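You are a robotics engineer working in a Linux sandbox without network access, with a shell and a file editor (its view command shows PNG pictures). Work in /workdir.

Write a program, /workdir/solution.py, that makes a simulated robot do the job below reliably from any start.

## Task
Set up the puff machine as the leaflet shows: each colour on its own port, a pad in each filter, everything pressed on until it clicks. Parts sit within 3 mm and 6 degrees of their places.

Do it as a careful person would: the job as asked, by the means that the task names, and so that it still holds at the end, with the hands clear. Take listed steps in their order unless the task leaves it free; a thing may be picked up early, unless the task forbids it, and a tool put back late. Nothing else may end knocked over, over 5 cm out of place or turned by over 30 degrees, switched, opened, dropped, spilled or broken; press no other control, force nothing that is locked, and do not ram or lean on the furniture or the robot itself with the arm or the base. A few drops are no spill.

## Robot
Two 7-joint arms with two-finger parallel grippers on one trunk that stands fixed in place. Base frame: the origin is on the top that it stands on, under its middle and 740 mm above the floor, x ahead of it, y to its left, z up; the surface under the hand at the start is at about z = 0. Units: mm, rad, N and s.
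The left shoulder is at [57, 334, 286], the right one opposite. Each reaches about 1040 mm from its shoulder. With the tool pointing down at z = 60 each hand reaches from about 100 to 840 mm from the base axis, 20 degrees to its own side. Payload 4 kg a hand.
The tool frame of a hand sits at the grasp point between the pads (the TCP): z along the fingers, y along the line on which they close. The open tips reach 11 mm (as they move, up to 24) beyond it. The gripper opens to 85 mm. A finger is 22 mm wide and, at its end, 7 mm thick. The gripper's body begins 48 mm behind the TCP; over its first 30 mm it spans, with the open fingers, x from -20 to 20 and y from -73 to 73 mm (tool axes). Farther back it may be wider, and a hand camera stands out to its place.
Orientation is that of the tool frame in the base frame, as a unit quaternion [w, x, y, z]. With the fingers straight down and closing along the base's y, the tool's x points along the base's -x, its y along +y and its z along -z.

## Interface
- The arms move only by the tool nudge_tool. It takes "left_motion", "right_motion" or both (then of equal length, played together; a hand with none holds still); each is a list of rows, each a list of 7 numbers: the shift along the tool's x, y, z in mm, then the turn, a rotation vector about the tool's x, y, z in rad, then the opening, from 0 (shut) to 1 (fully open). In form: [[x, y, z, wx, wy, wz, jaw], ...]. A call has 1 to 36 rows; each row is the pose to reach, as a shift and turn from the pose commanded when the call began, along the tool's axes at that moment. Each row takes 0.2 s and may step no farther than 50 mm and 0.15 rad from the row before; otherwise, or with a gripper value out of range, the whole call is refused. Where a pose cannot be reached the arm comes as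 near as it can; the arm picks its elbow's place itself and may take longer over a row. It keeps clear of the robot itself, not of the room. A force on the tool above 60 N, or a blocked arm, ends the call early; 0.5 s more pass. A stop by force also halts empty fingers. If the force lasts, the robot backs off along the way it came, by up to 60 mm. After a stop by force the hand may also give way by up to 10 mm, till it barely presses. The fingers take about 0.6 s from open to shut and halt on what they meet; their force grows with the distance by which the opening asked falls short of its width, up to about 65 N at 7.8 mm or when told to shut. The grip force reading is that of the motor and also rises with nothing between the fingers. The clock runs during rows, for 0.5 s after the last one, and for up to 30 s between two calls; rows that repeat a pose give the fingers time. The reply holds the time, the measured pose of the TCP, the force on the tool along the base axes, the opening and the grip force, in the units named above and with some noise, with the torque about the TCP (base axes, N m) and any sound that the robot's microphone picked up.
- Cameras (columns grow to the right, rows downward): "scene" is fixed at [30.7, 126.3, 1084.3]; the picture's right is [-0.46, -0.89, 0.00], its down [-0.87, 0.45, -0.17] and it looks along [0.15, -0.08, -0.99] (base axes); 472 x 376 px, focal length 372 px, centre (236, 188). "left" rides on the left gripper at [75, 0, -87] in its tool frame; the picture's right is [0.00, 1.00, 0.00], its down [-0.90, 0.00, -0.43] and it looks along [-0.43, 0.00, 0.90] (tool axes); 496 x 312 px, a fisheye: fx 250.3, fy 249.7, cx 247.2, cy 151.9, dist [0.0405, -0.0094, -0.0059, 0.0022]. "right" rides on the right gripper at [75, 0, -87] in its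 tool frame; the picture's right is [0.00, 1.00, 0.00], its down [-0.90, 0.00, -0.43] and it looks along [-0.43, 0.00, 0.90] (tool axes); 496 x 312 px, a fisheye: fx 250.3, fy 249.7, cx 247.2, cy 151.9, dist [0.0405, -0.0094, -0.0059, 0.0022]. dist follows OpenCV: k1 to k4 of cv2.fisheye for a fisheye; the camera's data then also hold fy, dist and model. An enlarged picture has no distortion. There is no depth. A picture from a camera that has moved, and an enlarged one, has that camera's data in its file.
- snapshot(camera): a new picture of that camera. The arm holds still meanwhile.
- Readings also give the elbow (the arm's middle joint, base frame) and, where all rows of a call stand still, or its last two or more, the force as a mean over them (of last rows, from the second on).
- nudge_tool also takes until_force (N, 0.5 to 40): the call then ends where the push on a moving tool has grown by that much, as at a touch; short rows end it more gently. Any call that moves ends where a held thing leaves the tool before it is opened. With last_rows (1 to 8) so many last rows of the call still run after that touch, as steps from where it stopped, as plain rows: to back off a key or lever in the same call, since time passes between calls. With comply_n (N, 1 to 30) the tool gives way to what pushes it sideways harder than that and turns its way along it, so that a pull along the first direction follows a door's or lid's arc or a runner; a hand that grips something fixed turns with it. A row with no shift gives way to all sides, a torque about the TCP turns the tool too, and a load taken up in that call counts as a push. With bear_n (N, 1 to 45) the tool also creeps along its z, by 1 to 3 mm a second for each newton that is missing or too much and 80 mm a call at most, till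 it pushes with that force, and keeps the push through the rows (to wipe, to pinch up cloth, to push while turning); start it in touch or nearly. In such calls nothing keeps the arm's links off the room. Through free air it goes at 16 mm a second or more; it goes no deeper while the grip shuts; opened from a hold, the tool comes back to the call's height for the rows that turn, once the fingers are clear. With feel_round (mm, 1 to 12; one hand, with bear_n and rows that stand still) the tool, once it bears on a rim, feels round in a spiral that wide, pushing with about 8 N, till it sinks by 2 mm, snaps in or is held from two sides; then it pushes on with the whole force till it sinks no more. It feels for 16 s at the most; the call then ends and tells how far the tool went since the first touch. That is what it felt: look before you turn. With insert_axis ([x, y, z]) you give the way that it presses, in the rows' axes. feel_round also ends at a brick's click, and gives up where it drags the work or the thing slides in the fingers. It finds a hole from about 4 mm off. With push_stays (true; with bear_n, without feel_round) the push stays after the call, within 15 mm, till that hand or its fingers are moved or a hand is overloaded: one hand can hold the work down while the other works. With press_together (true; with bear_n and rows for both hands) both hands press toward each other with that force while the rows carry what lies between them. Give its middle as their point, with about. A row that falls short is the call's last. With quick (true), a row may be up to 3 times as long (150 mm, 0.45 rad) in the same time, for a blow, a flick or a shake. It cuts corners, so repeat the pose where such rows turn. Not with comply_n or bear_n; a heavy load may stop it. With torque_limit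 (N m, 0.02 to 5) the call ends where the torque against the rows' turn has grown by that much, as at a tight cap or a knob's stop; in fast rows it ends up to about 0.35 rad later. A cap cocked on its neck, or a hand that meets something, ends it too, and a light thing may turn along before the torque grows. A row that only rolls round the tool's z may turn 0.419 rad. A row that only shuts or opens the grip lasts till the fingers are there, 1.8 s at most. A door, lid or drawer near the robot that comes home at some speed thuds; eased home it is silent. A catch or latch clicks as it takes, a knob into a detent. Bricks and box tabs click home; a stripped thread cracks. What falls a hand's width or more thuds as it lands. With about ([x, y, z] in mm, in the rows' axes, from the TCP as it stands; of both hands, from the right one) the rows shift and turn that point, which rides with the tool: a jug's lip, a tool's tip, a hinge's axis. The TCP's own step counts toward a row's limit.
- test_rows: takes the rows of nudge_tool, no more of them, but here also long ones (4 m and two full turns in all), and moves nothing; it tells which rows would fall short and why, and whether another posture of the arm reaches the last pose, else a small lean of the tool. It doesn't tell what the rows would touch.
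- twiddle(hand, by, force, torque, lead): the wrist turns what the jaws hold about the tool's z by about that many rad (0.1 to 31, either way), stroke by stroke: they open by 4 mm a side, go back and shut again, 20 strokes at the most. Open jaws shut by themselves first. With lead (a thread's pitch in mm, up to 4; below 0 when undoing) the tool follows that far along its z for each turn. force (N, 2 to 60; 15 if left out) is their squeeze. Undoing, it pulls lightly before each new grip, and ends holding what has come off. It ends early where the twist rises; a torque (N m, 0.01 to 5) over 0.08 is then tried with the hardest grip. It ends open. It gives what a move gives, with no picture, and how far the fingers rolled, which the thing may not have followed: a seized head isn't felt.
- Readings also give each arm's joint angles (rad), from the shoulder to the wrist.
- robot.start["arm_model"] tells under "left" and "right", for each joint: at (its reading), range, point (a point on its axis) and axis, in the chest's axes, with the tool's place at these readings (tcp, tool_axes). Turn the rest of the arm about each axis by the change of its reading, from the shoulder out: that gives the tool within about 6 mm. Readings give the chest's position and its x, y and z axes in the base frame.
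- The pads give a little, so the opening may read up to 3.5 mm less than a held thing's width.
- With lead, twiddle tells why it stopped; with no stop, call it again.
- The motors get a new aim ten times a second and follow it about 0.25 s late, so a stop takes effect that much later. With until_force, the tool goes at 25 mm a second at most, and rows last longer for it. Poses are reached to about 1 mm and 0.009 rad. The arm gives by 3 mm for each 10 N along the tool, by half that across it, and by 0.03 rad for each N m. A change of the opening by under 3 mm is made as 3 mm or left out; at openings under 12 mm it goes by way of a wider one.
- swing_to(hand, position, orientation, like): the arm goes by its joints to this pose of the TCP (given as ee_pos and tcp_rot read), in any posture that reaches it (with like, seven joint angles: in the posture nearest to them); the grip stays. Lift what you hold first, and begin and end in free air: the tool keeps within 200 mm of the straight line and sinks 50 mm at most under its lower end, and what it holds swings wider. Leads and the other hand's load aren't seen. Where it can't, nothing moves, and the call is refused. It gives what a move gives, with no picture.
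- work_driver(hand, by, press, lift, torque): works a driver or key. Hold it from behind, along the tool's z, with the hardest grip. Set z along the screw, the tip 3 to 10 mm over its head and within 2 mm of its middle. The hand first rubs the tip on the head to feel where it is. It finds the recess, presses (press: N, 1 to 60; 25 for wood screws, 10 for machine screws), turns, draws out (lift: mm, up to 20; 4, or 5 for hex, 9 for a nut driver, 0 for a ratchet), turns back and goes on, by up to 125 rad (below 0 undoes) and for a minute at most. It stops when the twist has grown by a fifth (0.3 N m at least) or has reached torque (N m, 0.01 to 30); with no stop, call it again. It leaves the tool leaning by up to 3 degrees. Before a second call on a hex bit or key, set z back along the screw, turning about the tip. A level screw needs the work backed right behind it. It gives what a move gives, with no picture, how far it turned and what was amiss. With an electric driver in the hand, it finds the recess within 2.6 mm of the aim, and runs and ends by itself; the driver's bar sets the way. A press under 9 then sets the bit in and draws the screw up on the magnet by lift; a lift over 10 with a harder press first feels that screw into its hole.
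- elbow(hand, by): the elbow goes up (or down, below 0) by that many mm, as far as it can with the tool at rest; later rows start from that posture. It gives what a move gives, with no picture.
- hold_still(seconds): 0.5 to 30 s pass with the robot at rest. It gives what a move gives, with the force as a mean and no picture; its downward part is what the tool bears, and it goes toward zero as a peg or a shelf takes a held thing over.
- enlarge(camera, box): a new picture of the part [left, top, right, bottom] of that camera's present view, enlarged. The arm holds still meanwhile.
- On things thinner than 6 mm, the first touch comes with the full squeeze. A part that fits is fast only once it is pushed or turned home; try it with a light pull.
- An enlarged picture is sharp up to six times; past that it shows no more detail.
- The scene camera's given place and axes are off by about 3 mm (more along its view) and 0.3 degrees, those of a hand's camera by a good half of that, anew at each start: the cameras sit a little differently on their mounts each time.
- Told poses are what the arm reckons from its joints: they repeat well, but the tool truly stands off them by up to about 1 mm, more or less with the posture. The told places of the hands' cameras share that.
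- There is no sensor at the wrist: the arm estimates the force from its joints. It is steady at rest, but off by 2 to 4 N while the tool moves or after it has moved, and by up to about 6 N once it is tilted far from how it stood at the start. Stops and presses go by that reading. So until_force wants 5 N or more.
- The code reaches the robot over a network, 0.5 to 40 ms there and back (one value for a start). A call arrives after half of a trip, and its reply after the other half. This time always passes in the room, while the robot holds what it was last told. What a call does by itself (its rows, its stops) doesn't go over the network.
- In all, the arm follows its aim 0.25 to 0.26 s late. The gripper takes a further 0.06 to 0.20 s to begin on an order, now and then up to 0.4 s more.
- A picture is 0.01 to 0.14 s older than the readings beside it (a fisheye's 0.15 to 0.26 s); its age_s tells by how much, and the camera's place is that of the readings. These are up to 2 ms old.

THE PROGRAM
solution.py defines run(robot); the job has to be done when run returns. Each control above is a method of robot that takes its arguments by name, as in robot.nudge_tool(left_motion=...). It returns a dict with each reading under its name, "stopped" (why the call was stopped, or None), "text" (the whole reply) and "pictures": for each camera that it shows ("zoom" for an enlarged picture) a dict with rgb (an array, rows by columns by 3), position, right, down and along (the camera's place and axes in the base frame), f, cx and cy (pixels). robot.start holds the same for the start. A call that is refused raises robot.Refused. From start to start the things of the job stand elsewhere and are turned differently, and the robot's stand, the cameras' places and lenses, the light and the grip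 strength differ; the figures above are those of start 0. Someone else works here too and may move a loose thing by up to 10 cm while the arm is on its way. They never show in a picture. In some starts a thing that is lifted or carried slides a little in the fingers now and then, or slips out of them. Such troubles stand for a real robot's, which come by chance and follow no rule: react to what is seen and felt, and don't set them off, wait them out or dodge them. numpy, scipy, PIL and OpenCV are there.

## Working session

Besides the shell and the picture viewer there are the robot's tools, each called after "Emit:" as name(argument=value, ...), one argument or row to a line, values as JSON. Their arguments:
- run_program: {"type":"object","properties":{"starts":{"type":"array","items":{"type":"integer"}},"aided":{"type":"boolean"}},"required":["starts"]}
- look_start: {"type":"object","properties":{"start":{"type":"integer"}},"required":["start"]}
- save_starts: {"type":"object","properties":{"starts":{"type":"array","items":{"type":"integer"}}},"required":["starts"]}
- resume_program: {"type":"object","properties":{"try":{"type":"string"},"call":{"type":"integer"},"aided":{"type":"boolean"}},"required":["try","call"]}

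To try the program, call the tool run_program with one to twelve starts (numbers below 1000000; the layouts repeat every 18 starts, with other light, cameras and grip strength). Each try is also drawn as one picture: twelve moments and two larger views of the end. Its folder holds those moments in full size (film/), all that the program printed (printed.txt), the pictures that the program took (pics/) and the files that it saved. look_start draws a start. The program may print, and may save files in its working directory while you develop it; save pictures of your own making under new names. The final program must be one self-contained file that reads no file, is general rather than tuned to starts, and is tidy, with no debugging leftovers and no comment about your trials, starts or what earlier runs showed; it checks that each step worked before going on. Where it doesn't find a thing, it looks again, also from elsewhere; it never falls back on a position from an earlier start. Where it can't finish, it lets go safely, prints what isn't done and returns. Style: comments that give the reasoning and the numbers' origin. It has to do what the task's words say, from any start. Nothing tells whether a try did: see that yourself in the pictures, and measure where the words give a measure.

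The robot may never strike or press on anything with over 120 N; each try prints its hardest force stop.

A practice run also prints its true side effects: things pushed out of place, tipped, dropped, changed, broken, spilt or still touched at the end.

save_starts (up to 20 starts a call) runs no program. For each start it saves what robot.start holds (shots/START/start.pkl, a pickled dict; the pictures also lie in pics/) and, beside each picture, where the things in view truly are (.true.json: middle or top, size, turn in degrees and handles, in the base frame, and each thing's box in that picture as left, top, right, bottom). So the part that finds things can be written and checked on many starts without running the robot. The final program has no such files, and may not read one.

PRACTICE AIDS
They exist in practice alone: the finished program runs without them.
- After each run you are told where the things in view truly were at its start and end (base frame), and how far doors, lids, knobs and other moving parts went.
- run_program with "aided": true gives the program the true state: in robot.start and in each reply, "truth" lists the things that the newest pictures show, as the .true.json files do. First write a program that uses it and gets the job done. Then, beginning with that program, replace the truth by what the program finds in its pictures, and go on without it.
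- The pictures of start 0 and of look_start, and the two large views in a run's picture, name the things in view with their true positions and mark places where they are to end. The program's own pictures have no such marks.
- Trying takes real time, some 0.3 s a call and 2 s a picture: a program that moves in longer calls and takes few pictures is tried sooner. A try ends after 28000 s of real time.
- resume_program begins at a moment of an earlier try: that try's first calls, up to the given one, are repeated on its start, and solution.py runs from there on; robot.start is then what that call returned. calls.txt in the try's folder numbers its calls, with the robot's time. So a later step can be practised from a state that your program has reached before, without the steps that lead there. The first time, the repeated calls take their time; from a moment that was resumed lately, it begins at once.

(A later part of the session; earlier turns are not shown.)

```bash
cd /workdir && wc -l src/*.py dev/*.py && cat src/a_head.py src/b_shapes.py src/c_solids.py
```

```text
    61 src/a_head.py
    91 src/b_shapes.py
   104 src/c_solids.py
   161 src/d_arm.py
    83 src/e_view.py
   178 src/f_fixtures.py
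   304 src/g_parts.py
   200 src/h_scene.py
   243 src/i_survey.py
   101 dev/base0.py
     4 dev/build.py
    38 dev/d1.py
    38 dev/dimfit.py
    19 dev/dims.py
    32 dev/fit0.py
    34 dev/g1.py
    14 dev/k0.py
    42 dev/lib.py
    12 dev/m.py
    19 dev/mont.py
    10 dev/t0.py
    17 dev/t1.py
    21 dev/t2.py
    12 dev/t3.py
    11 dev/t4.py
    16 dev/t5.py
    18 dev/t6.py
    29 dev/x_log.py
    24 dev/x_pano.py
    12 dev/x_survey.py
  1948 total
"""Sets up the puff machine as its leaflet shows.

The leaflet's steps: a filter cup on each coloured port, a pad in each cup, a cover on each
cup, a seal in each cover, an e-cigarette in each seal, and the flow tube on the white port.

Every part is a body of revolution, so its pose is a foot point and an axis (pointing up once
it is fitted), and its turn about that axis is free. The program surveys the table with the
hand cameras, calibrates them on the machine's ports, and then for each part: fits its model
to enlarged pictures, plans a grip that is clear of everything both on the table and on the
machine, measures the part in the fingers together with its socket, presses it on until it
snaps and looks at the result. Units: mm, rad, N; base frame unless said otherwise.
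"""
import functools
import itertools

import cv2
import numpy as np
from scipy import ndimage
from scipy.spatial.transform import Rotation

EX, EY, EZ = np.eye(3)


class Trouble(Exception):
    """A step did not work; the text says what was seen or felt."""


def unit(v):
    v = np.asarray(v, float)
    return v / np.maximum(np.linalg.norm(v, axis=-1, keepdims=True), 1e-9)


def turn(vector):
    return Rotation.from_rotvec(vector).as_matrix()


def level(azimuth):
    return np.array([np.cos(azimuth), np.sin(azimuth), 0.0])


def angle(a, b):
    return float(np.arccos(np.clip(unit(a) @ unit(b), -1, 1)))


def apart(a, b):
    """Distance of two points as seen from above."""
    return float(np.hypot(a[0] - b[0], a[1] - b[1]))


def frame_of(axis):
    """A rotation whose z is the axis and whose y is level."""
    y = np.cross(EZ, axis)
    y = unit(y) if np.linalg.norm(y) > 1e-6 else EY
    return np.column_stack([np.cross(y, axis), y, axis])


def shortest_turn(a, b):
    """The smallest rotation that takes direction a to direction b."""
    about = np.cross(a, b)
    about = unit(about) if np.linalg.norm(about) > 1e-6 else frame_of(a)[:, 1]
    return turn(about * angle(a, b))


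# ---------------------------------------------------------------- what the things look like

class Shape:
    """A body of revolution.

    outline: (radius, height) corners from the axis at the foot round to the axis at the top.
    marks: those rings that show as clear edges inside the silhouette.
    drums: (radius, from, to) cylinders that enclose it, for clearances.
    painted: the cylinders that have its red, green or white colour, if not all do.
    """
    CELL = 0.1

    def __init__(self, outline, marks, drums, painted=None):
        self.outline, self.drums, self.painted = np.array(outline, float), drums, painted or drums
        self.radius, self.length = self.outline.max(axis=0)
        self.solid = np.zeros((int(self.length / self.CELL) + 4, int(self.radius / self.CELL) + 3), np.uint8)
        cv2.fillPoly(self.solid, [np.round(self.outline / self.CELL + (0, 1)).astype(np.int32)], 1)
        rings = sorted({ring for ring in outline if ring[0] > 0} | set(marks))
        points = []
        for r, h in rings:
            count = int(20 + 2.2 * r)
            points += [(r, h, 2 * np.pi * (k + 0.5) / count, (r, h) in marks) for k in range(count)]
        self.rings = np.array(points)
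        # Outer walls show as straight edges where the view grazes them.
        self.walls = np.array([(r0, h) for (r0, h0), (r1, h1) in zip(outline, outline[1:])
                               if r0 == r1 > 0 and h1 - h0 > 3 for h in np.arange(h0 + 1, h1 - 0.5, 1.5)])

    def contains(self, points):
        column = (np.hypot(points[..., 0], points[..., 1]) / self.CELL + 0.5).astype(int)
        row = (points[..., 2] / self.CELL + 1.5).astype(int)
        return self.solid[np.clip(row, 0, len(self.solid) - 1), np.minimum(column, self.solid.shape[1] - 1)] > 0

    def edges(self, eye):
        """Edges seen from the eye (all in the shape's own frame).

        Gives their points, their directions across edge and view (outward on the silhouette),
        and which of them lie on the silhouette.
        """
        r, h, around, marked = self.rings.T
        points = np.column_stack([r * np.cos(around), r * np.sin(around), h])
        along = np.column_stack([-np.sin(around), np.cos(around), 0 * h])
        r, h = self.walls.T
        off_axis = np.hypot(eye[0], eye[1])
        r, h = r[r < off_axis - 3], h[r < off_axis - 3]
        for side in (-1, 1):
            around = np.arctan2(eye[1], eye[0]) + side * np.arccos(r / off_axis)
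            points = np.vstack([points, np.column_stack([r * np.cos(around), r * np.sin(around), h])])
            along = np.vstack([along, np.tile(EZ, (len(r), 1))])
            marked = np.r_[marked, np.ones(len(r))]
        to_eye = unit(eye - points)
        across = unit(np.cross(along, to_eye))
        steps = np.r_[0:2:0.4, 2:12:1.0, 12:60:2.5]
        front, behind = [], []
        for side in (-0.25, 0.25):
            beside = (points + side * across)[:, None]
            front.append(self.contains(beside + steps[2:, None] * to_eye[:, None]).any(axis=1))
            behind.append(self.contains(beside - steps[:, None] * to_eye[:, None]).any(axis=1))
        free = [~(f | b) for f, b in zip(front, behind)]
        outer = free[0] != free[1]
        keep = outer | ((marked > 0) & ~(front[0] & front[1]))
        across[free[0]] *= -1
        return points[keep], across[keep], outer[keep]

    def lowest(self, axis):
        """Height of its lowest point over the foot when it points along the axis."""
        return float((self.outline[:, 1] * axis[2] - self.outline[:, 0] * np.hypot(*axis[:2])).min())


# All measured on calibrated, enlarged pictures and checked against the finger gap.
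SHAPES = {
    "cup": Shape([(0, 0), (5.4, 0), (6, 0.6), (6, 12), (23.6, 12), (25.3, 13.6), (25.3, 23.2), (22.8, 23.2),
                  (22.8, 28.1), (21.7, 29), (20.35, 29), (20.35, 23.9), (0, 23.9)],
                 [(20.35, 29), (3, 23.9), (22.8, 26.2), (5.4, 0)], [(6, 0, 12), (25.3, 12, 23), (22.8, 23, 29)]),
    "pad": Shape([(0, 0), (19.4, 0), (20.2, 0.7), (20.2, 12.8), (19.2, 14), (0, 14)],
                 [(17.7, 14), (17.7, 0)], [(20.2, 0, 14)], painted=[(17.7, 13.9, 14)]),
    "cover": Shape([(0, 14), (23.2, 14), (23.2, 0), (26.5, 0), (26.5, 17), (24.6, 19), (10.6, 19),
                    (10.6, 28.3), (10, 29), (7.4, 29), (6.4, 27.8), (6.4, 19), (0, 19)],
                   [(6.4, 27.8), (10.6, 28.3), (23.2, 0)], [(26.7, 0, 19), (10.7, 19, 29)]),
    "seal": Shape([(0, 0), (5.3, 0), (6, 0.75), (6, 9), (9.55, 9), (9.55, 24.4), (8.85, 25), (5.6, 25),
                   (4.5, 24), (4.5, 11), (0, 11)],
                  [(4.5, 24)], [(6, 0, 9), (9.55, 9, 25)]),
    "e-cigarette": Shape([(0, 0), (3.7, 0), (4.25, 0.7), (4.25, 103.3), (3.7, 104), (0, 104)],
                         [(4.25, 28.3), (4.25, 100.5)], [(4.4, 0, 104)], painted=[(4.25, 28.3, 100.5)]),
    "flow tube": Shape([(0, 0), (5.4, 0), (6, 0.6), (6, 12), (11, 12), (11, 22), (10.2, 22), (10.2, 82),
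                        (11, 82), (11, 91), (10.1, 92), (0, 92)],
                       [(10.1, 92), (11, 82), (10.2, 22)], [(6, 0, 12), (11, 12, 92)]),
    "port": Shape([(0, 0), (16, 0), (16, 13), (15, 14), (7.4, 14), (6.2, 12.8), (6.2, 2), (0, 2)],
                  [(6.2, 12.8)], [(16, 0, 14)]),
}


# ---------------------------------------------------------------- room taken up by things and arms

def box(low, high, origin=np.zeros(3), axes=np.eye(3), round_=False):
    """A solid between two corners in the given frame; a round one is a drum about its z."""
    low, high = np.array(low, float), np.array(high, float)
    return origin + axes @ (low + high) / 2, axes, (high - low) / 2, round_


def drum(radius, low, high, origin=np.zeros(3), axes=np.eye(3)):
    return box((-radius, -radius, low), (radius, radius, high), origin, axes, True)


def rod(start, end, radius):
    return drum(radius, 0, np.linalg.norm(end - start), start, frame_of(unit(end - start)))


def moved(solids, origin, axes):
    return [(origin + axes @ middle, axes @ own, half, round_) for middle, own, half, round_ in solids]


class Space:
    """Solids to measure distances to."""

    def __init__(self, solids):
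        self.middle, self.axes, self.half, self.round = (np.array(column) for column in zip(*solids))

    def _distances(self, points, which):
        local = np.abs((points[None] - self.middle[which, None]) @ self.axes[which])
        out = local - self.half[which, None]
        round_ = self.round[which]
        out[round_, :, 0] = np.hypot(local[round_, :, 0], local[round_, :, 1]) - self.half[which][round_, :1]
        out[round_, :, 1] = -1e3
        return np.linalg.norm(np.maximum(out, 0), axis=2) + np.minimum(out.max(axis=2), 0)

    def distance(self, points, cap):
        """Each point's distance to the nearest solid (below 0 inside), at most cap."""
        middle = points.mean(axis=0, keepdims=True)
        spread = np.linalg.norm(points - middle, axis=1).max()
        near = np.flatnonzero(self._distances(middle, np.arange(len(self.half)))[:, 0] < spread + cap)
        if len(near) == 0:
            return np.full(len(points), float(cap))
        return np.minimum(self._distances(points, near).min(axis=0), cap)

    def hides(self, points, eye):
        """Which of the points lie behind a solid as seen from the eye."""
        start = (points[None] - self.middle[:, None]) @ self.axes
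        way = (eye - points)[None] @ self.axes
        way[np.abs(way) < 1e-6] = 1e-6
        half = self.half[:, None]
        first, last = np.sort([(-half - start) / way, (half - start) / way], axis=0)
        first, last = np.maximum(first.max(axis=2), 0), np.minimum(last.min(axis=2), 1)
        # A drum is met if the stretch through its box comes near enough to its axis.
        nearest = np.clip(-(start * way)[..., :2].sum(axis=2) / (way[..., :2] ** 2).sum(axis=2), first, last)
        off_axis = np.linalg.norm((start + nearest[..., None] * way)[..., :2], axis=2)
        return ((first < last) & (~self.round[:, None] | (off_axis < half[..., 0]))).any(axis=0)


def skin(solids, spacing):
    """Points on the surfaces of the solids."""
    points = []
    for middle, axes, half, round_ in solids:
        ticks = [np.linspace(-h, h, int(np.ceil(2 * h / spacing)) + 1) for h in half]
        local = np.array(list(itertools.product(*ticks)))
        local = local[(np.abs(local) >= half - 1e-6).any(axis=1)]
        if round_:
            off_axis = np.maximum(np.hypot(local[:, 0], local[:, 1]), 1e-6)
            local[:, :2] *= (np.abs(local[:, :2]).max(axis=1) / off_axis)[:, None]
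        points.append(middle + local @ axes.T)
    return np.vstack(points)


def tip_reach(gap):
    """How far the tips stand beyond the TCP: they ride on 57.5 mm links, 11 mm out when open."""
    return np.sqrt(57.5 ** 2 - (gap / 2 - 5.7) ** 2) - 33


@functools.lru_cache(maxsize=None)
def gripper(gap):
    """Fingers and body in the tool frame, as measured on side views of a hand."""
    w, e = gap / 2, tip_reach(gap)
    fingers, body = [], []
    for mirror in (np.eye(3), np.diag([1.0, -1, 1])):
        fingers += [box((-11, w, e - 7), (11, w + 7.5, e), axes=mirror),
                    box((-11, w, e - 41), (11, w + 13.5, e - 7), axes=mirror)]
        body += [box((-15, w - 2, e - 62), (15, w + 34, e - 41), axes=mirror),
                 box((-20, max(w - 20, 0), e - 80), (20, min(w + 48, 76), e - 62), axes=mirror)]
    body += [box((-20, -66 - w / 4, -100), (20, 66 + w / 4, min(e - 80, -60))),
             box((-20, -28, -60), (20, 28, -48)), drum(39, -180, -100),
             box((35, -16, -130), (98, 16, -80)), box((-56, -16, -124), (-30, 16, -81)),
             box((35, -46, -178), (80, 46, -128))]
    return fingers, body


@functools.lru_cache(maxsize=None)
def gripper_skin(gap):
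    fingers, body = gripper(gap)
    return skin(fingers, 5.5), skin(body, 15)


# The robot's own fixed parts: the two arm columns and the camera mast, which leans backward.
ROBOT_BASE = [drum(52, 0, 340, np.array([60.0, 330, 0])), drum(52, 0, 340, np.array([60.0, -330, 0])),
              drum(48, 0, 70), drum(62, 70, 130), drum(30, 130, 600)]
```

```bash
cd /workdir && cat src/d_arm.py src/e_view.py
```

```text
# ---------------------------------------------------------------- the arms

DOWN = np.diag([-1.0, 1, -1])
UPPER_ARM, FOREARM, WRIST = 420.8, 314.4, 309.5     # link lengths out of robot.start["arm_model"]
FULL_GAP = 85.0
CAMERA = np.array([75.0, 0, -87])                   # in the tool frame; columns: right, down, along
CAMERA_AXES = np.column_stack([EY, (-0.902, 0, -0.432), (-0.432, 0, 0.902)])


def about_z(angles):
    return turn(np.multiply.outer(angles, EZ))


def about_y(angles):
    return turn(np.multiply.outer(angles, EY))


class Hand:
    """One arm with its gripper and camera. A pose is a TCP position with the tool's axes.

    The joints turn about z, y, z, y, z, y, z. The arm likes its elbow upright over the line from
    shoulder to wrist (third joint at zero), so that is the posture planned with.
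    """

    def __init__(self, robot, readings, side):
        self.robot, self.readings, self.side = robot, readings, side
        self.outward = 1 if side == "left" else -1
        self.shoulder = np.array([60, 330 * self.outward, 285.8])
        self.signs = np.array([-1, 1, 1, 1, 1, 1, 1] if side == "left" else [1, 1, -1, 1, -1, 1, -1])
        self.opening = FULL_GAP
        self.camera_error = np.zeros(6)     # shift and turn of the camera from its told place
        self.colour_cast = np.ones(3)
        self.load = None                    # the held thing, in the tool frame
        self.snapped = False

    def reading(self, name):
        return np.array(self.readings[f"{self.side}_{name}"], float)

    @property
    def pose(self):
        w, x, y, z = self.reading("tcp_rot")
        return self.reading("ee_pos"), Rotation.from_quat([x, y, z, w]).as_matrix()

    @property
    def gap(self):
        return float(self.reading("finger_gap"))

    def joints(self, positions, axes):
        """Joint angles for poses, and a cost that is infinite out of reach and grows near limits."""
        wrist = positions - WRIST * axes[..., 2] - self.shoulder
        span = np.linalg.norm(wrist, axis=-1)
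        bend = np.arccos(np.clip((span ** 2 - UPPER_ARM ** 2 - FOREARM ** 2) / (2 * UPPER_ARM * FOREARM), -1, 1))
        heading = np.arctan2(wrist[..., 1], wrist[..., 0])
        lift = (np.arccos(wrist[..., 2] / span)
                - np.arctan2(FOREARM * np.sin(bend), UPPER_ARM + FOREARM * np.cos(bend)))
        rest = np.swapaxes(about_z(heading) @ about_y(lift + bend), -1, -2) @ axes * (-1, -1, 1)
        angles = np.stack([heading, lift, 0 * lift, bend, np.arctan2(rest[..., 1, 2], rest[..., 0, 2]),
                           np.arccos(np.clip(rest[..., 2, 2], -1, 1)),
                           np.arctan2(rest[..., 2, 1], -rest[..., 2, 0])], axis=-1)
        # Inside the joints' ranges, and away from a stretched elbow or a straight wrist.
        low = np.array([-2.2, -1.0, -1, 0.35, -2.0, 0.4, -2.9])
        high = np.array([2.2, 1.9, 1, 2.47, 2.0, 1.98, 2.9])
        room = np.minimum(angles - low, high - angles)
        cost = (np.maximum(1 - room / 0.3, 0) ** 2).sum(axis=-1)
        return angles, np.where(room.min(axis=-1) < 0, np.inf, cost)

    def forward(self, angles):
        """Elbow, wrist, TCP and tool axes at the given joint angles."""
        t = np.moveaxis(angles, -1, 0)
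        axes = about_z(t[0]) @ about_y(t[1])
        elbow = self.shoulder + UPPER_ARM * axes[..., 2]
        axes = axes @ about_z(t[2]) @ about_y(t[3])
        wrist = elbow + FOREARM * axes[..., 2]
        axes = axes @ about_z(t[4]) @ about_y(t[5]) @ about_z(t[6]) * (-1, -1, 1)
        return elbow, wrist, wrist + WRIST * axes[..., 2], axes

    def solids(self, angles=None):
        """The room that arm and gripper take up, now or at the given joint angles."""
        if angles is None:
            angles = self.reading("joint angles") * self.signs
        elbow, wrist, position, axes = self.forward(angles)
        fingers, body = gripper(round(self.gap))
        return moved(fingers + body, position, axes) + [
            rod(self.shoulder, elbow, 60), rod(elbow, wrist, 55),
            drum(48, -WRIST - 50, -180, position, axes), drum(65, -65, 65, elbow)]

    def solids_in_own_view(self):
        """Fingers and knuckles; the rest of the hand is behind its camera."""
        fingers, body = gripper(round(self.gap))
        return moved(fingers + body[:6], *self.pose)

    def call(self, control, **arguments):
        reply = getattr(self.robot, control)(**arguments)
        self.readings.update({name: value for name, value in reply.items() if name != "pictures"})
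        heard = " ".join(line for line in reply["text"].splitlines() if line.startswith("heard"))
        self.snapped |= "snap" in heard or "click" in heard
        return reply

    def follow(self, poses, stride=45.0, **options):
        """Moves through the poses on straight stretches. Returns why it was stopped, or None."""
        steps, (position, axes) = [], self.pose
        for next_position, next_axes in poses:
            twist = Rotation.from_matrix(axes.T @ next_axes).as_rotvec()
            count = int(np.ceil(max(np.linalg.norm(next_position - position) / stride,
                                    np.linalg.norm(twist) / 0.12, 1e-6)))
            steps += [(position + (next_position - position) * k / count, axes @ turn(twist * k / count))
                      for k in range(1, count + 1)]
            position, axes = next_position, next_axes
        while steps:
            # Rows count from the measured pose, so each call also takes out the last one's error.
            position, axes = self.pose
            rows = []
            while steps and len(rows) < 36:
                row = np.r_[axes.T @ (steps[0][0] - position), Rotation.from_matrix(axes.T @ steps[0][1]).as_rotvec()]
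                step = row - (rows[-1] if rows else 0)
                excess = max(np.linalg.norm(step[:3]) / 49.5, np.linalg.norm(step[3:]) / 0.148)
                if rows and excess > 1:
                    break
                if excess > 4:
                    return "fell short"
                rows.append(row - step * (1 - 1 / excess) if excess > 1 else row)
                if excess <= 1:
                    steps.pop(0)
            motion = [[*map(float, row), self.opening / FULL_GAP] for row in rows]
            stopped = self.call("nudge_tool", **{f"{self.side}_motion": motion}, **options)["stopped"]
            if stopped:
                return stopped
            if steps and np.linalg.norm(self.pose[0] - position - axes @ rows[-1][:3]) > 30:
                return "fell short"
        return None

    def arc(self, start, end):
        """Poses from one set of joint angles to another with all joints turning evenly."""
        _, _, positions, axes = self.forward(np.linspace(start, end, 200))
        twists = Rotation.from_matrix(np.swapaxes(axes[:-1], 1, 2) @ axes[1:]).magnitude()
        rows = np.r_[0, np.cumsum(np.maximum(np.linalg.norm(np.diff(positions, axis=0), axis=1) / 43, twists / 0.115))]
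        shares = np.interp(np.linspace(0, rows[-1], int(rows[-1]) + 2), rows, np.linspace(0, 1, 200))
        return start + shares[1:, None] * (end - start)

    def go(self, position, axes, **options):
        return self.follow([(position, axes)], **options)

    def shift(self, way, **options):
        position, axes = self.pose
        return self.go(position + way, axes, **options)

    def set_opening(self, opening):
        self.opening = float(np.clip(opening, 0, FULL_GAP))
        self.call("nudge_tool", **{f"{self.side}_motion": [[0, 0, 0, 0, 0, 0, self.opening / FULL_GAP]]})

    def swing(self, position, axes):
        """Goes by the joints into the planned posture. Tells whether it did."""
        x, y, z, w = Rotation.from_matrix(axes).as_quat()
        like = self.joints(position, axes)[0] * self.signs
        try:
            return not self.call("swing_to", hand=self.side, position=position.tolist(),
                                 orientation=[float(w), float(x), float(y), float(z)], like=like.tolist())["stopped"]
        except self.robot.Refused:
            return False


# ---------------------------------------------------------------- pictures

class View:
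    """A picture with its camera. Pixel k spans k..k+1, as in the robot's camera data."""

    def __init__(self, picture, hand, robot_solids):
        self.picture, self.hand, self.robot_solids = picture, hand, robot_solids
        self.f = np.array([picture["f"], picture.get("fy", picture["f"])])
        self.centre = np.array([picture["cx"], picture["cy"]])
        self.size = np.array(picture["rgb"].shape[1::-1])
        self.fisheye = np.array(picture["dist"]) if "dist" in picture else None
        self.correct(hand.camera_error)
        self.balance(hand.colour_cast)

    def correct(self, error):
        told = np.column_stack([self.picture[name] for name in ("right", "down", "along")])
        self.eye = self.picture["position"] + told @ error[:3]
        self.axes = told @ turn(error[3:])

    def balance(self, cast):
        self.rgb = cv2.GaussianBlur(self.picture["rgb"].astype(np.float32), (0, 0), 0.8) / cast.astype(np.float32)

    def _bent(self, off_axis):
        return off_axis * np.polyval(np.r_[self.fisheye[::-1], 1], off_axis ** 2)

    def project(self, points):
        local = (points - self.eye) @ self.axes
        if self.fisheye is None:
            return self.centre + self.f * local[..., :2] / np.maximum(local[..., 2:], 1e-3)
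        radius = np.maximum(np.hypot(local[..., :1], local[..., 1:2]), 1e-9)
        # Past 75 degrees, beyond the picture's corners, the lens polynomial would fold back.
        bent = self._bent(np.minimum(np.arctan2(radius, local[..., 2:]), 1.3))
        return self.centre + self.f * local[..., :2] * bent / radius

    def rays(self, pixels):
        flat = (np.asarray(pixels, float) - self.centre) / self.f
        if self.fisheye is not None:
            bent, grid = np.maximum(np.linalg.norm(flat, axis=-1, keepdims=True), 1e-9), np.linspace(0, 1.3, 200)
            flat = flat / bent * np.tan(np.interp(bent, self._bent(grid), grid))
        return unit(np.concatenate([flat, np.ones_like(flat[..., :1])], axis=-1) @ self.axes.T)

    def at_height(self, pixels, height):
        rays = self.rays(pixels)
        return self.eye + rays * (height - self.eye[2]) / np.minimum(rays[..., 2:], -0.05)

    def frames(self, points, border=2):
        pixels = self.project(points)
        return ((pixels > border) & (pixels < self.size - border)).all(axis=-1)

    def sample(self, image, points):
        """The image's values where the points (rows by columns by 3) fall; 0 outside."""
        pixels = (self.project(points) - 0.5).astype(np.float32)
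        return cv2.remap(image, pixels, None, cv2.INTER_LINEAR)

    def free(self):
        return self.clear_of(self.robot_solids)

    def clear_of(self, solids):
        """1 where the picture shows none of the solids, else 0 (judged on every third pixel)."""
        grid = np.stack(np.meshgrid(*(np.arange(1.5, n, 3) for n in self.size)), axis=-1)
        hidden = Space(solids).hides(self.eye + 2500 * self.rays(grid).reshape(-1, 3), self.eye)
        hidden = cv2.dilate(hidden.reshape(grid.shape[:2]).astype(np.uint8), np.ones((3, 3)))
        return 1 - cv2.resize(hidden, tuple(self.size), interpolation=cv2.INTER_NEAREST).astype(np.float32)


def tint(rgb, colour):
    """How strongly balanced pixels show a colour, whatever their brightness; grey gives 0 or less."""
    r, g, b = np.moveaxis(rgb, -1, 0)
    if colour == "red":         # wood and tan have more green than blue
        return (r - g - 1.5 * np.maximum(g - b, 0)) / (r + 12)
    if colour == "green":
        return (g - np.maximum(r, b)) / (g + 12)
    return (np.minimum(g, b) - r - 2 * np.maximum(g - b, 0)) / (g + 12)


def lightness(rgb, window):
    """Log of how much whiter each pixel is than most of the window round it."""
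    grey = rgb.min(axis=2)
    ground = cv2.medianBlur(np.clip(grey, 0, 255).astype(np.uint8), window)
    return np.log((grey + 4) / (ground + np.float32(4)))
```

```bash
cd /workdir && cat src/f_fixtures.py
```

```text
# ---------------------------------------------------------------- machine, blocks and leaflet

MACHINE = np.array([117.5, 45, 42])         # half length, half width, height
BLOCK = np.array([105, 26, 24])
BLOCK_HOLES = (-90, -70, -45, 0, 45, 70, 90)    # four of these, by which way round it lies
# The leaflet is an A3 board that leans back by 30 degrees; its frame sits at its lower edge.
BOARD = np.array([210, 297])
BOARD_AXES = np.column_stack([EX, (0, 0.5, 0.866), (0, -0.866, 0.5)])


class Fixture:
    """A large thing that stays on the table, at a place (x, y, yaw)."""

    def __init__(self, kind, place):
        self.kind, self.place = kind, np.array(place, float)
        self.origin, self.axes = np.r_[place[:2], 0], about_z(place[2])
        self.size = (MACHINE if kind == "machine" else BLOCK).astype(float)
        self.top = float(self.size[2])

    def carries(self, point):
        """Whether its flat top is under the point."""
        return self.kind != "leaflet" and bool((np.abs((point - self.origin) @ self.axes)[:2] < self.size[:2]).all())

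    def solids(self):
        local = [box(self.size * (-1, -1, 0), self.size)]
        if self.kind == "machine":          # the tabs that it is screwed down by
            local.append(box((-self.size[0] - 11, -24, 0), (self.size[0] + 11, 24, 5)))
        if self.kind == "leaflet":          # board and stand, with spare room: it is placed less exactly
            local = [box((-216, 0, -12), (216, 303, 6), axes=BOARD_AXES), box((-216, 80, 0), (216, 195, 130))]
        return moved(local, self.origin, self.axes)


def table_grid(cell):
    """Points of the table's plane as far as the arms reach, x down the rows."""
    x, y = np.meshgrid(np.arange(-100, 1150, cell), np.arange(-900, 900, cell), indexing="ij")
    return np.dstack([x, y, 0 * x])


def mosaic(views, images, points, masks=None):
    """The mean of what the views show at the points; near views count most."""
    total, weight = 0, 1e-9
    for k, (view, image) in enumerate(zip(views, images)):
        seen = view.sample(view.free if masks is None else masks[k], points) > 0.99
        seen = seen * 300 / np.linalg.norm(points - view.eye, axis=-1)
        total, weight = total + seen ** 2 * view.sample(image, points), weight + seen ** 2
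    return (total / weight).astype(np.float32)


def rim(half_x, half_y, grown, spacing):
    """Points round a rectangle, pushed outward by grown; their order doesn't depend on that."""
    xs, ys = (np.linspace(-half + 4, half - 4, int(2 * half / spacing) + 1) for half in (half_x, half_y))
    return np.array([(x, side * (half_y + grown), 0) for x in xs for side in (-1, 1)]
                    + [(side * (half_x + grown), y, 0) for y in ys for side in (-1, 1)])


def face(half_x, half_y, spacing):
    return np.array([(x, y, 0) for x in np.arange(-half_x + 4, half_x - 3, spacing)
                     for y in np.arange(-half_y + 4, half_y - 3, spacing)])


def scan(views, images, inside, outside, yaws, cell, masks=None):
    """For each yaw and table cell: how much more the images show inside a pattern than outside."""
    grid = table_grid(cell)
    points = np.vstack([inside, outside])
    weights = np.r_[np.full(len(inside), 1 / len(inside)), np.full(len(outside), -1 / len(outside))]
    reach = int(np.hypot(points[:, 0], points[:, 1]).max() / cell) + 2
    scores = np.zeros((len(yaws), *grid.shape[:2]), np.float32)
    heights = points[:, 2].round()
    for height in np.unique(heights):
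        layer = mosaic(views, images, grid + height * EZ, masks)
        for k, yaw in enumerate(yaws):
            kernel = np.zeros((2 * reach + 1, 2 * reach + 1), np.float32)
            cells = np.round(points[heights == height] @ about_z(yaw).T / cell).astype(int) + reach
            np.add.at(kernel, (cells[:, 0], cells[:, 1]), weights[heights == height])
            scores[k] += cv2.filter2D(layer, -1, kernel, borderType=cv2.BORDER_CONSTANT)
    return scores, grid


def best_place(scores, grid, yaws):
    k, row, column = np.unravel_index(scores.argmax(), scores.shape)
    return np.r_[grid[row, column, :2], yaws[k]], float(scores.max())


def settle_outline(views, images, place, outline, widths, most):
    """Shifts and turns a place till the images step down across its outline, ever more sharply.

    outline(grown) gives its points; a step counts up to most. Returns the place and the mean step.
    """
    steps = np.array(list(itertools.product((0, -0.5, 0.5, -1, 1), repeat=3)))
    for width in widths:
        pairs = np.array([outline(-width), outline(width)])
        tried = place + steps * width * (1, 1, 1 / np.hypot(pairs[..., 0], pairs[..., 1]).max())
        inner, outer = (points @ np.swapaxes(about_z(tried[:, 2]), 1, 2) + tried[:, None] * (1, 1, 0)
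                        for points in pairs)
        total, count = 0, 1e-9
        for view, image in zip(views, images):
            seen = np.minimum(view.sample(view.free, inner), view.sample(view.free, outer)).min(axis=0) > 0.99
            step = np.clip(view.sample(image, inner) - view.sample(image, outer), -most / 4, most)
            total, count = total + (step * seen).sum(axis=1), count + seen.sum()
        place = tried[np.argmax(total)]
    return place, float(np.max(total) / count)


def find_machine(views):
    """The slate-blue box and its three ports by colour, or None."""
    blue = [np.clip(tint(view.rgb, "blue"), 0, 0.2) for view in views]
    yaws, top = np.radians(np.arange(0, 180, 4)), MACHINE[2] * EZ
    scores, grid = scan(views, blue, face(*MACHINE[:2], 5) + top, rim(*MACHINE[:2], 20, 5) + top, yaws, 5)
    place, score = best_place(scores, grid, yaws)
    if score < 0.05:
        return None
    place, _ = settle_outline(views, blue, place, lambda grown: rim(*MACHINE[:2], grown, 8) + top, (8, 5, 3), 0.2)
    machine = Fixture("machine", place)
    tops = machine.origin + (np.mgrid[-110:110:1.0, -35:35:1.0, 55:56].reshape(3, 220, 70).T @ machine.axes.T)
    ring = cv2.circle(np.zeros((33, 33), np.float32), (16, 16), 11, 1, 8)
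    ports = {}
    for colour in ("red", "green", "white"):
        images = [lightness(view.rgb, 31) if colour == "white" else tint(view.rgb, colour) for view in views]
        shown = cv2.filter2D(mosaic(views, images, tops), -1, ring / ring.sum(), borderType=cv2.BORDER_CONSTANT)
        if shown.max() < 0.1:
            return None
        ports[colour] = tops[np.unravel_index(shown.argmax(), shown.shape)] * (1, 1, 0) + top
    return machine, ports


def find_leaflet(views, machine):
    """The one large slanted face that is full of print, or None."""
    greys = [view.rgb.mean(axis=2) + 5 for view in views]
    paper = [cv2.morphologyEx(grey, cv2.MORPH_CLOSE, np.ones((15, 15))) for grey in greys]
    ink = [np.clip(1 - grey / blank - 0.08, 0, 0.25) for grey, blank in zip(greys, paper)]
    masks = [view.clear_of(view.robot_solids + machine.solids()) for view in views]

    def on_board(points):
        points = (points + BOARD[1] / 2 * EY) @ BOARD_AXES.T
        return np.column_stack([points[:, :2], np.maximum(points[:, 2], 0)])

    def outline(grown, spacing=14):
        return on_board(rim(BOARD[0], BOARD[1] / 2, grown, spacing))

    inside = on_board(face(BOARD[0], BOARD[1] / 2, 36))
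    inside = np.vstack([inside, inside + 12 * EX, inside + 24 * EX])
    yaws = np.radians(np.arange(0, 360, 6))
    scores, grid = scan(views, ink, inside, np.vstack([outline(25, 36), outline(50, 36)]), yaws, 10, masks)
    for k, yaw in enumerate(yaws):      # it is there to be read: its face is toward the machine
        scores[k][(machine.origin - grid) @ about_z(yaw)[:, 1] > -50] = 0
    place, score = best_place(scores, grid, yaws)
    if score < 0.015:
        return None
    place, _ = settle_outline(views, [np.log(blank) for blank in paper], place, outline,
                              (24, 24, 16, 16, 10, 6, 4, 3), 0.2)
    return Fixture("leaflet", place)


def block_outline(grown):
    return rim(*BLOCK[:2], grown, 6) + BLOCK[2] * EZ


def find_blocks(views, others):
    """Long pale tops, at most two."""
    solids = [solid for other in others for solid in other.solids()]
    masks = [view.clear_of(view.robot_solids + solids) for view in views]
    pale = [np.clip(lightness(view.rgb, 71), -0.05, 0.25) for view in views]
    yaws = np.radians(np.arange(0, 180, 4))
    scores, grid = scan(views, pale, face(*BLOCK[:2], 4) + BLOCK[2] * EZ, block_outline(12), yaws, 4, masks)
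    blocks = []
    for _ in range(6):
        place, score = best_place(scores, grid, yaws)
        if score < 0.08 or len(blocks) == 2:
            break
        place, step = settle_outline(views, [np.log(view.rgb.min(axis=2) + 4) for view in views], place,
                                     block_outline, (6, 4, 3, 2), 0.3)
        block = Fixture("block", place)
        scores[:, (np.abs((grid - block.origin) @ block.axes)[..., :2] < BLOCK[:2] + (70, 25)).all(axis=-1)] = 0
        if step > 0.1:
            blocks.append(block)
    return blocks
```

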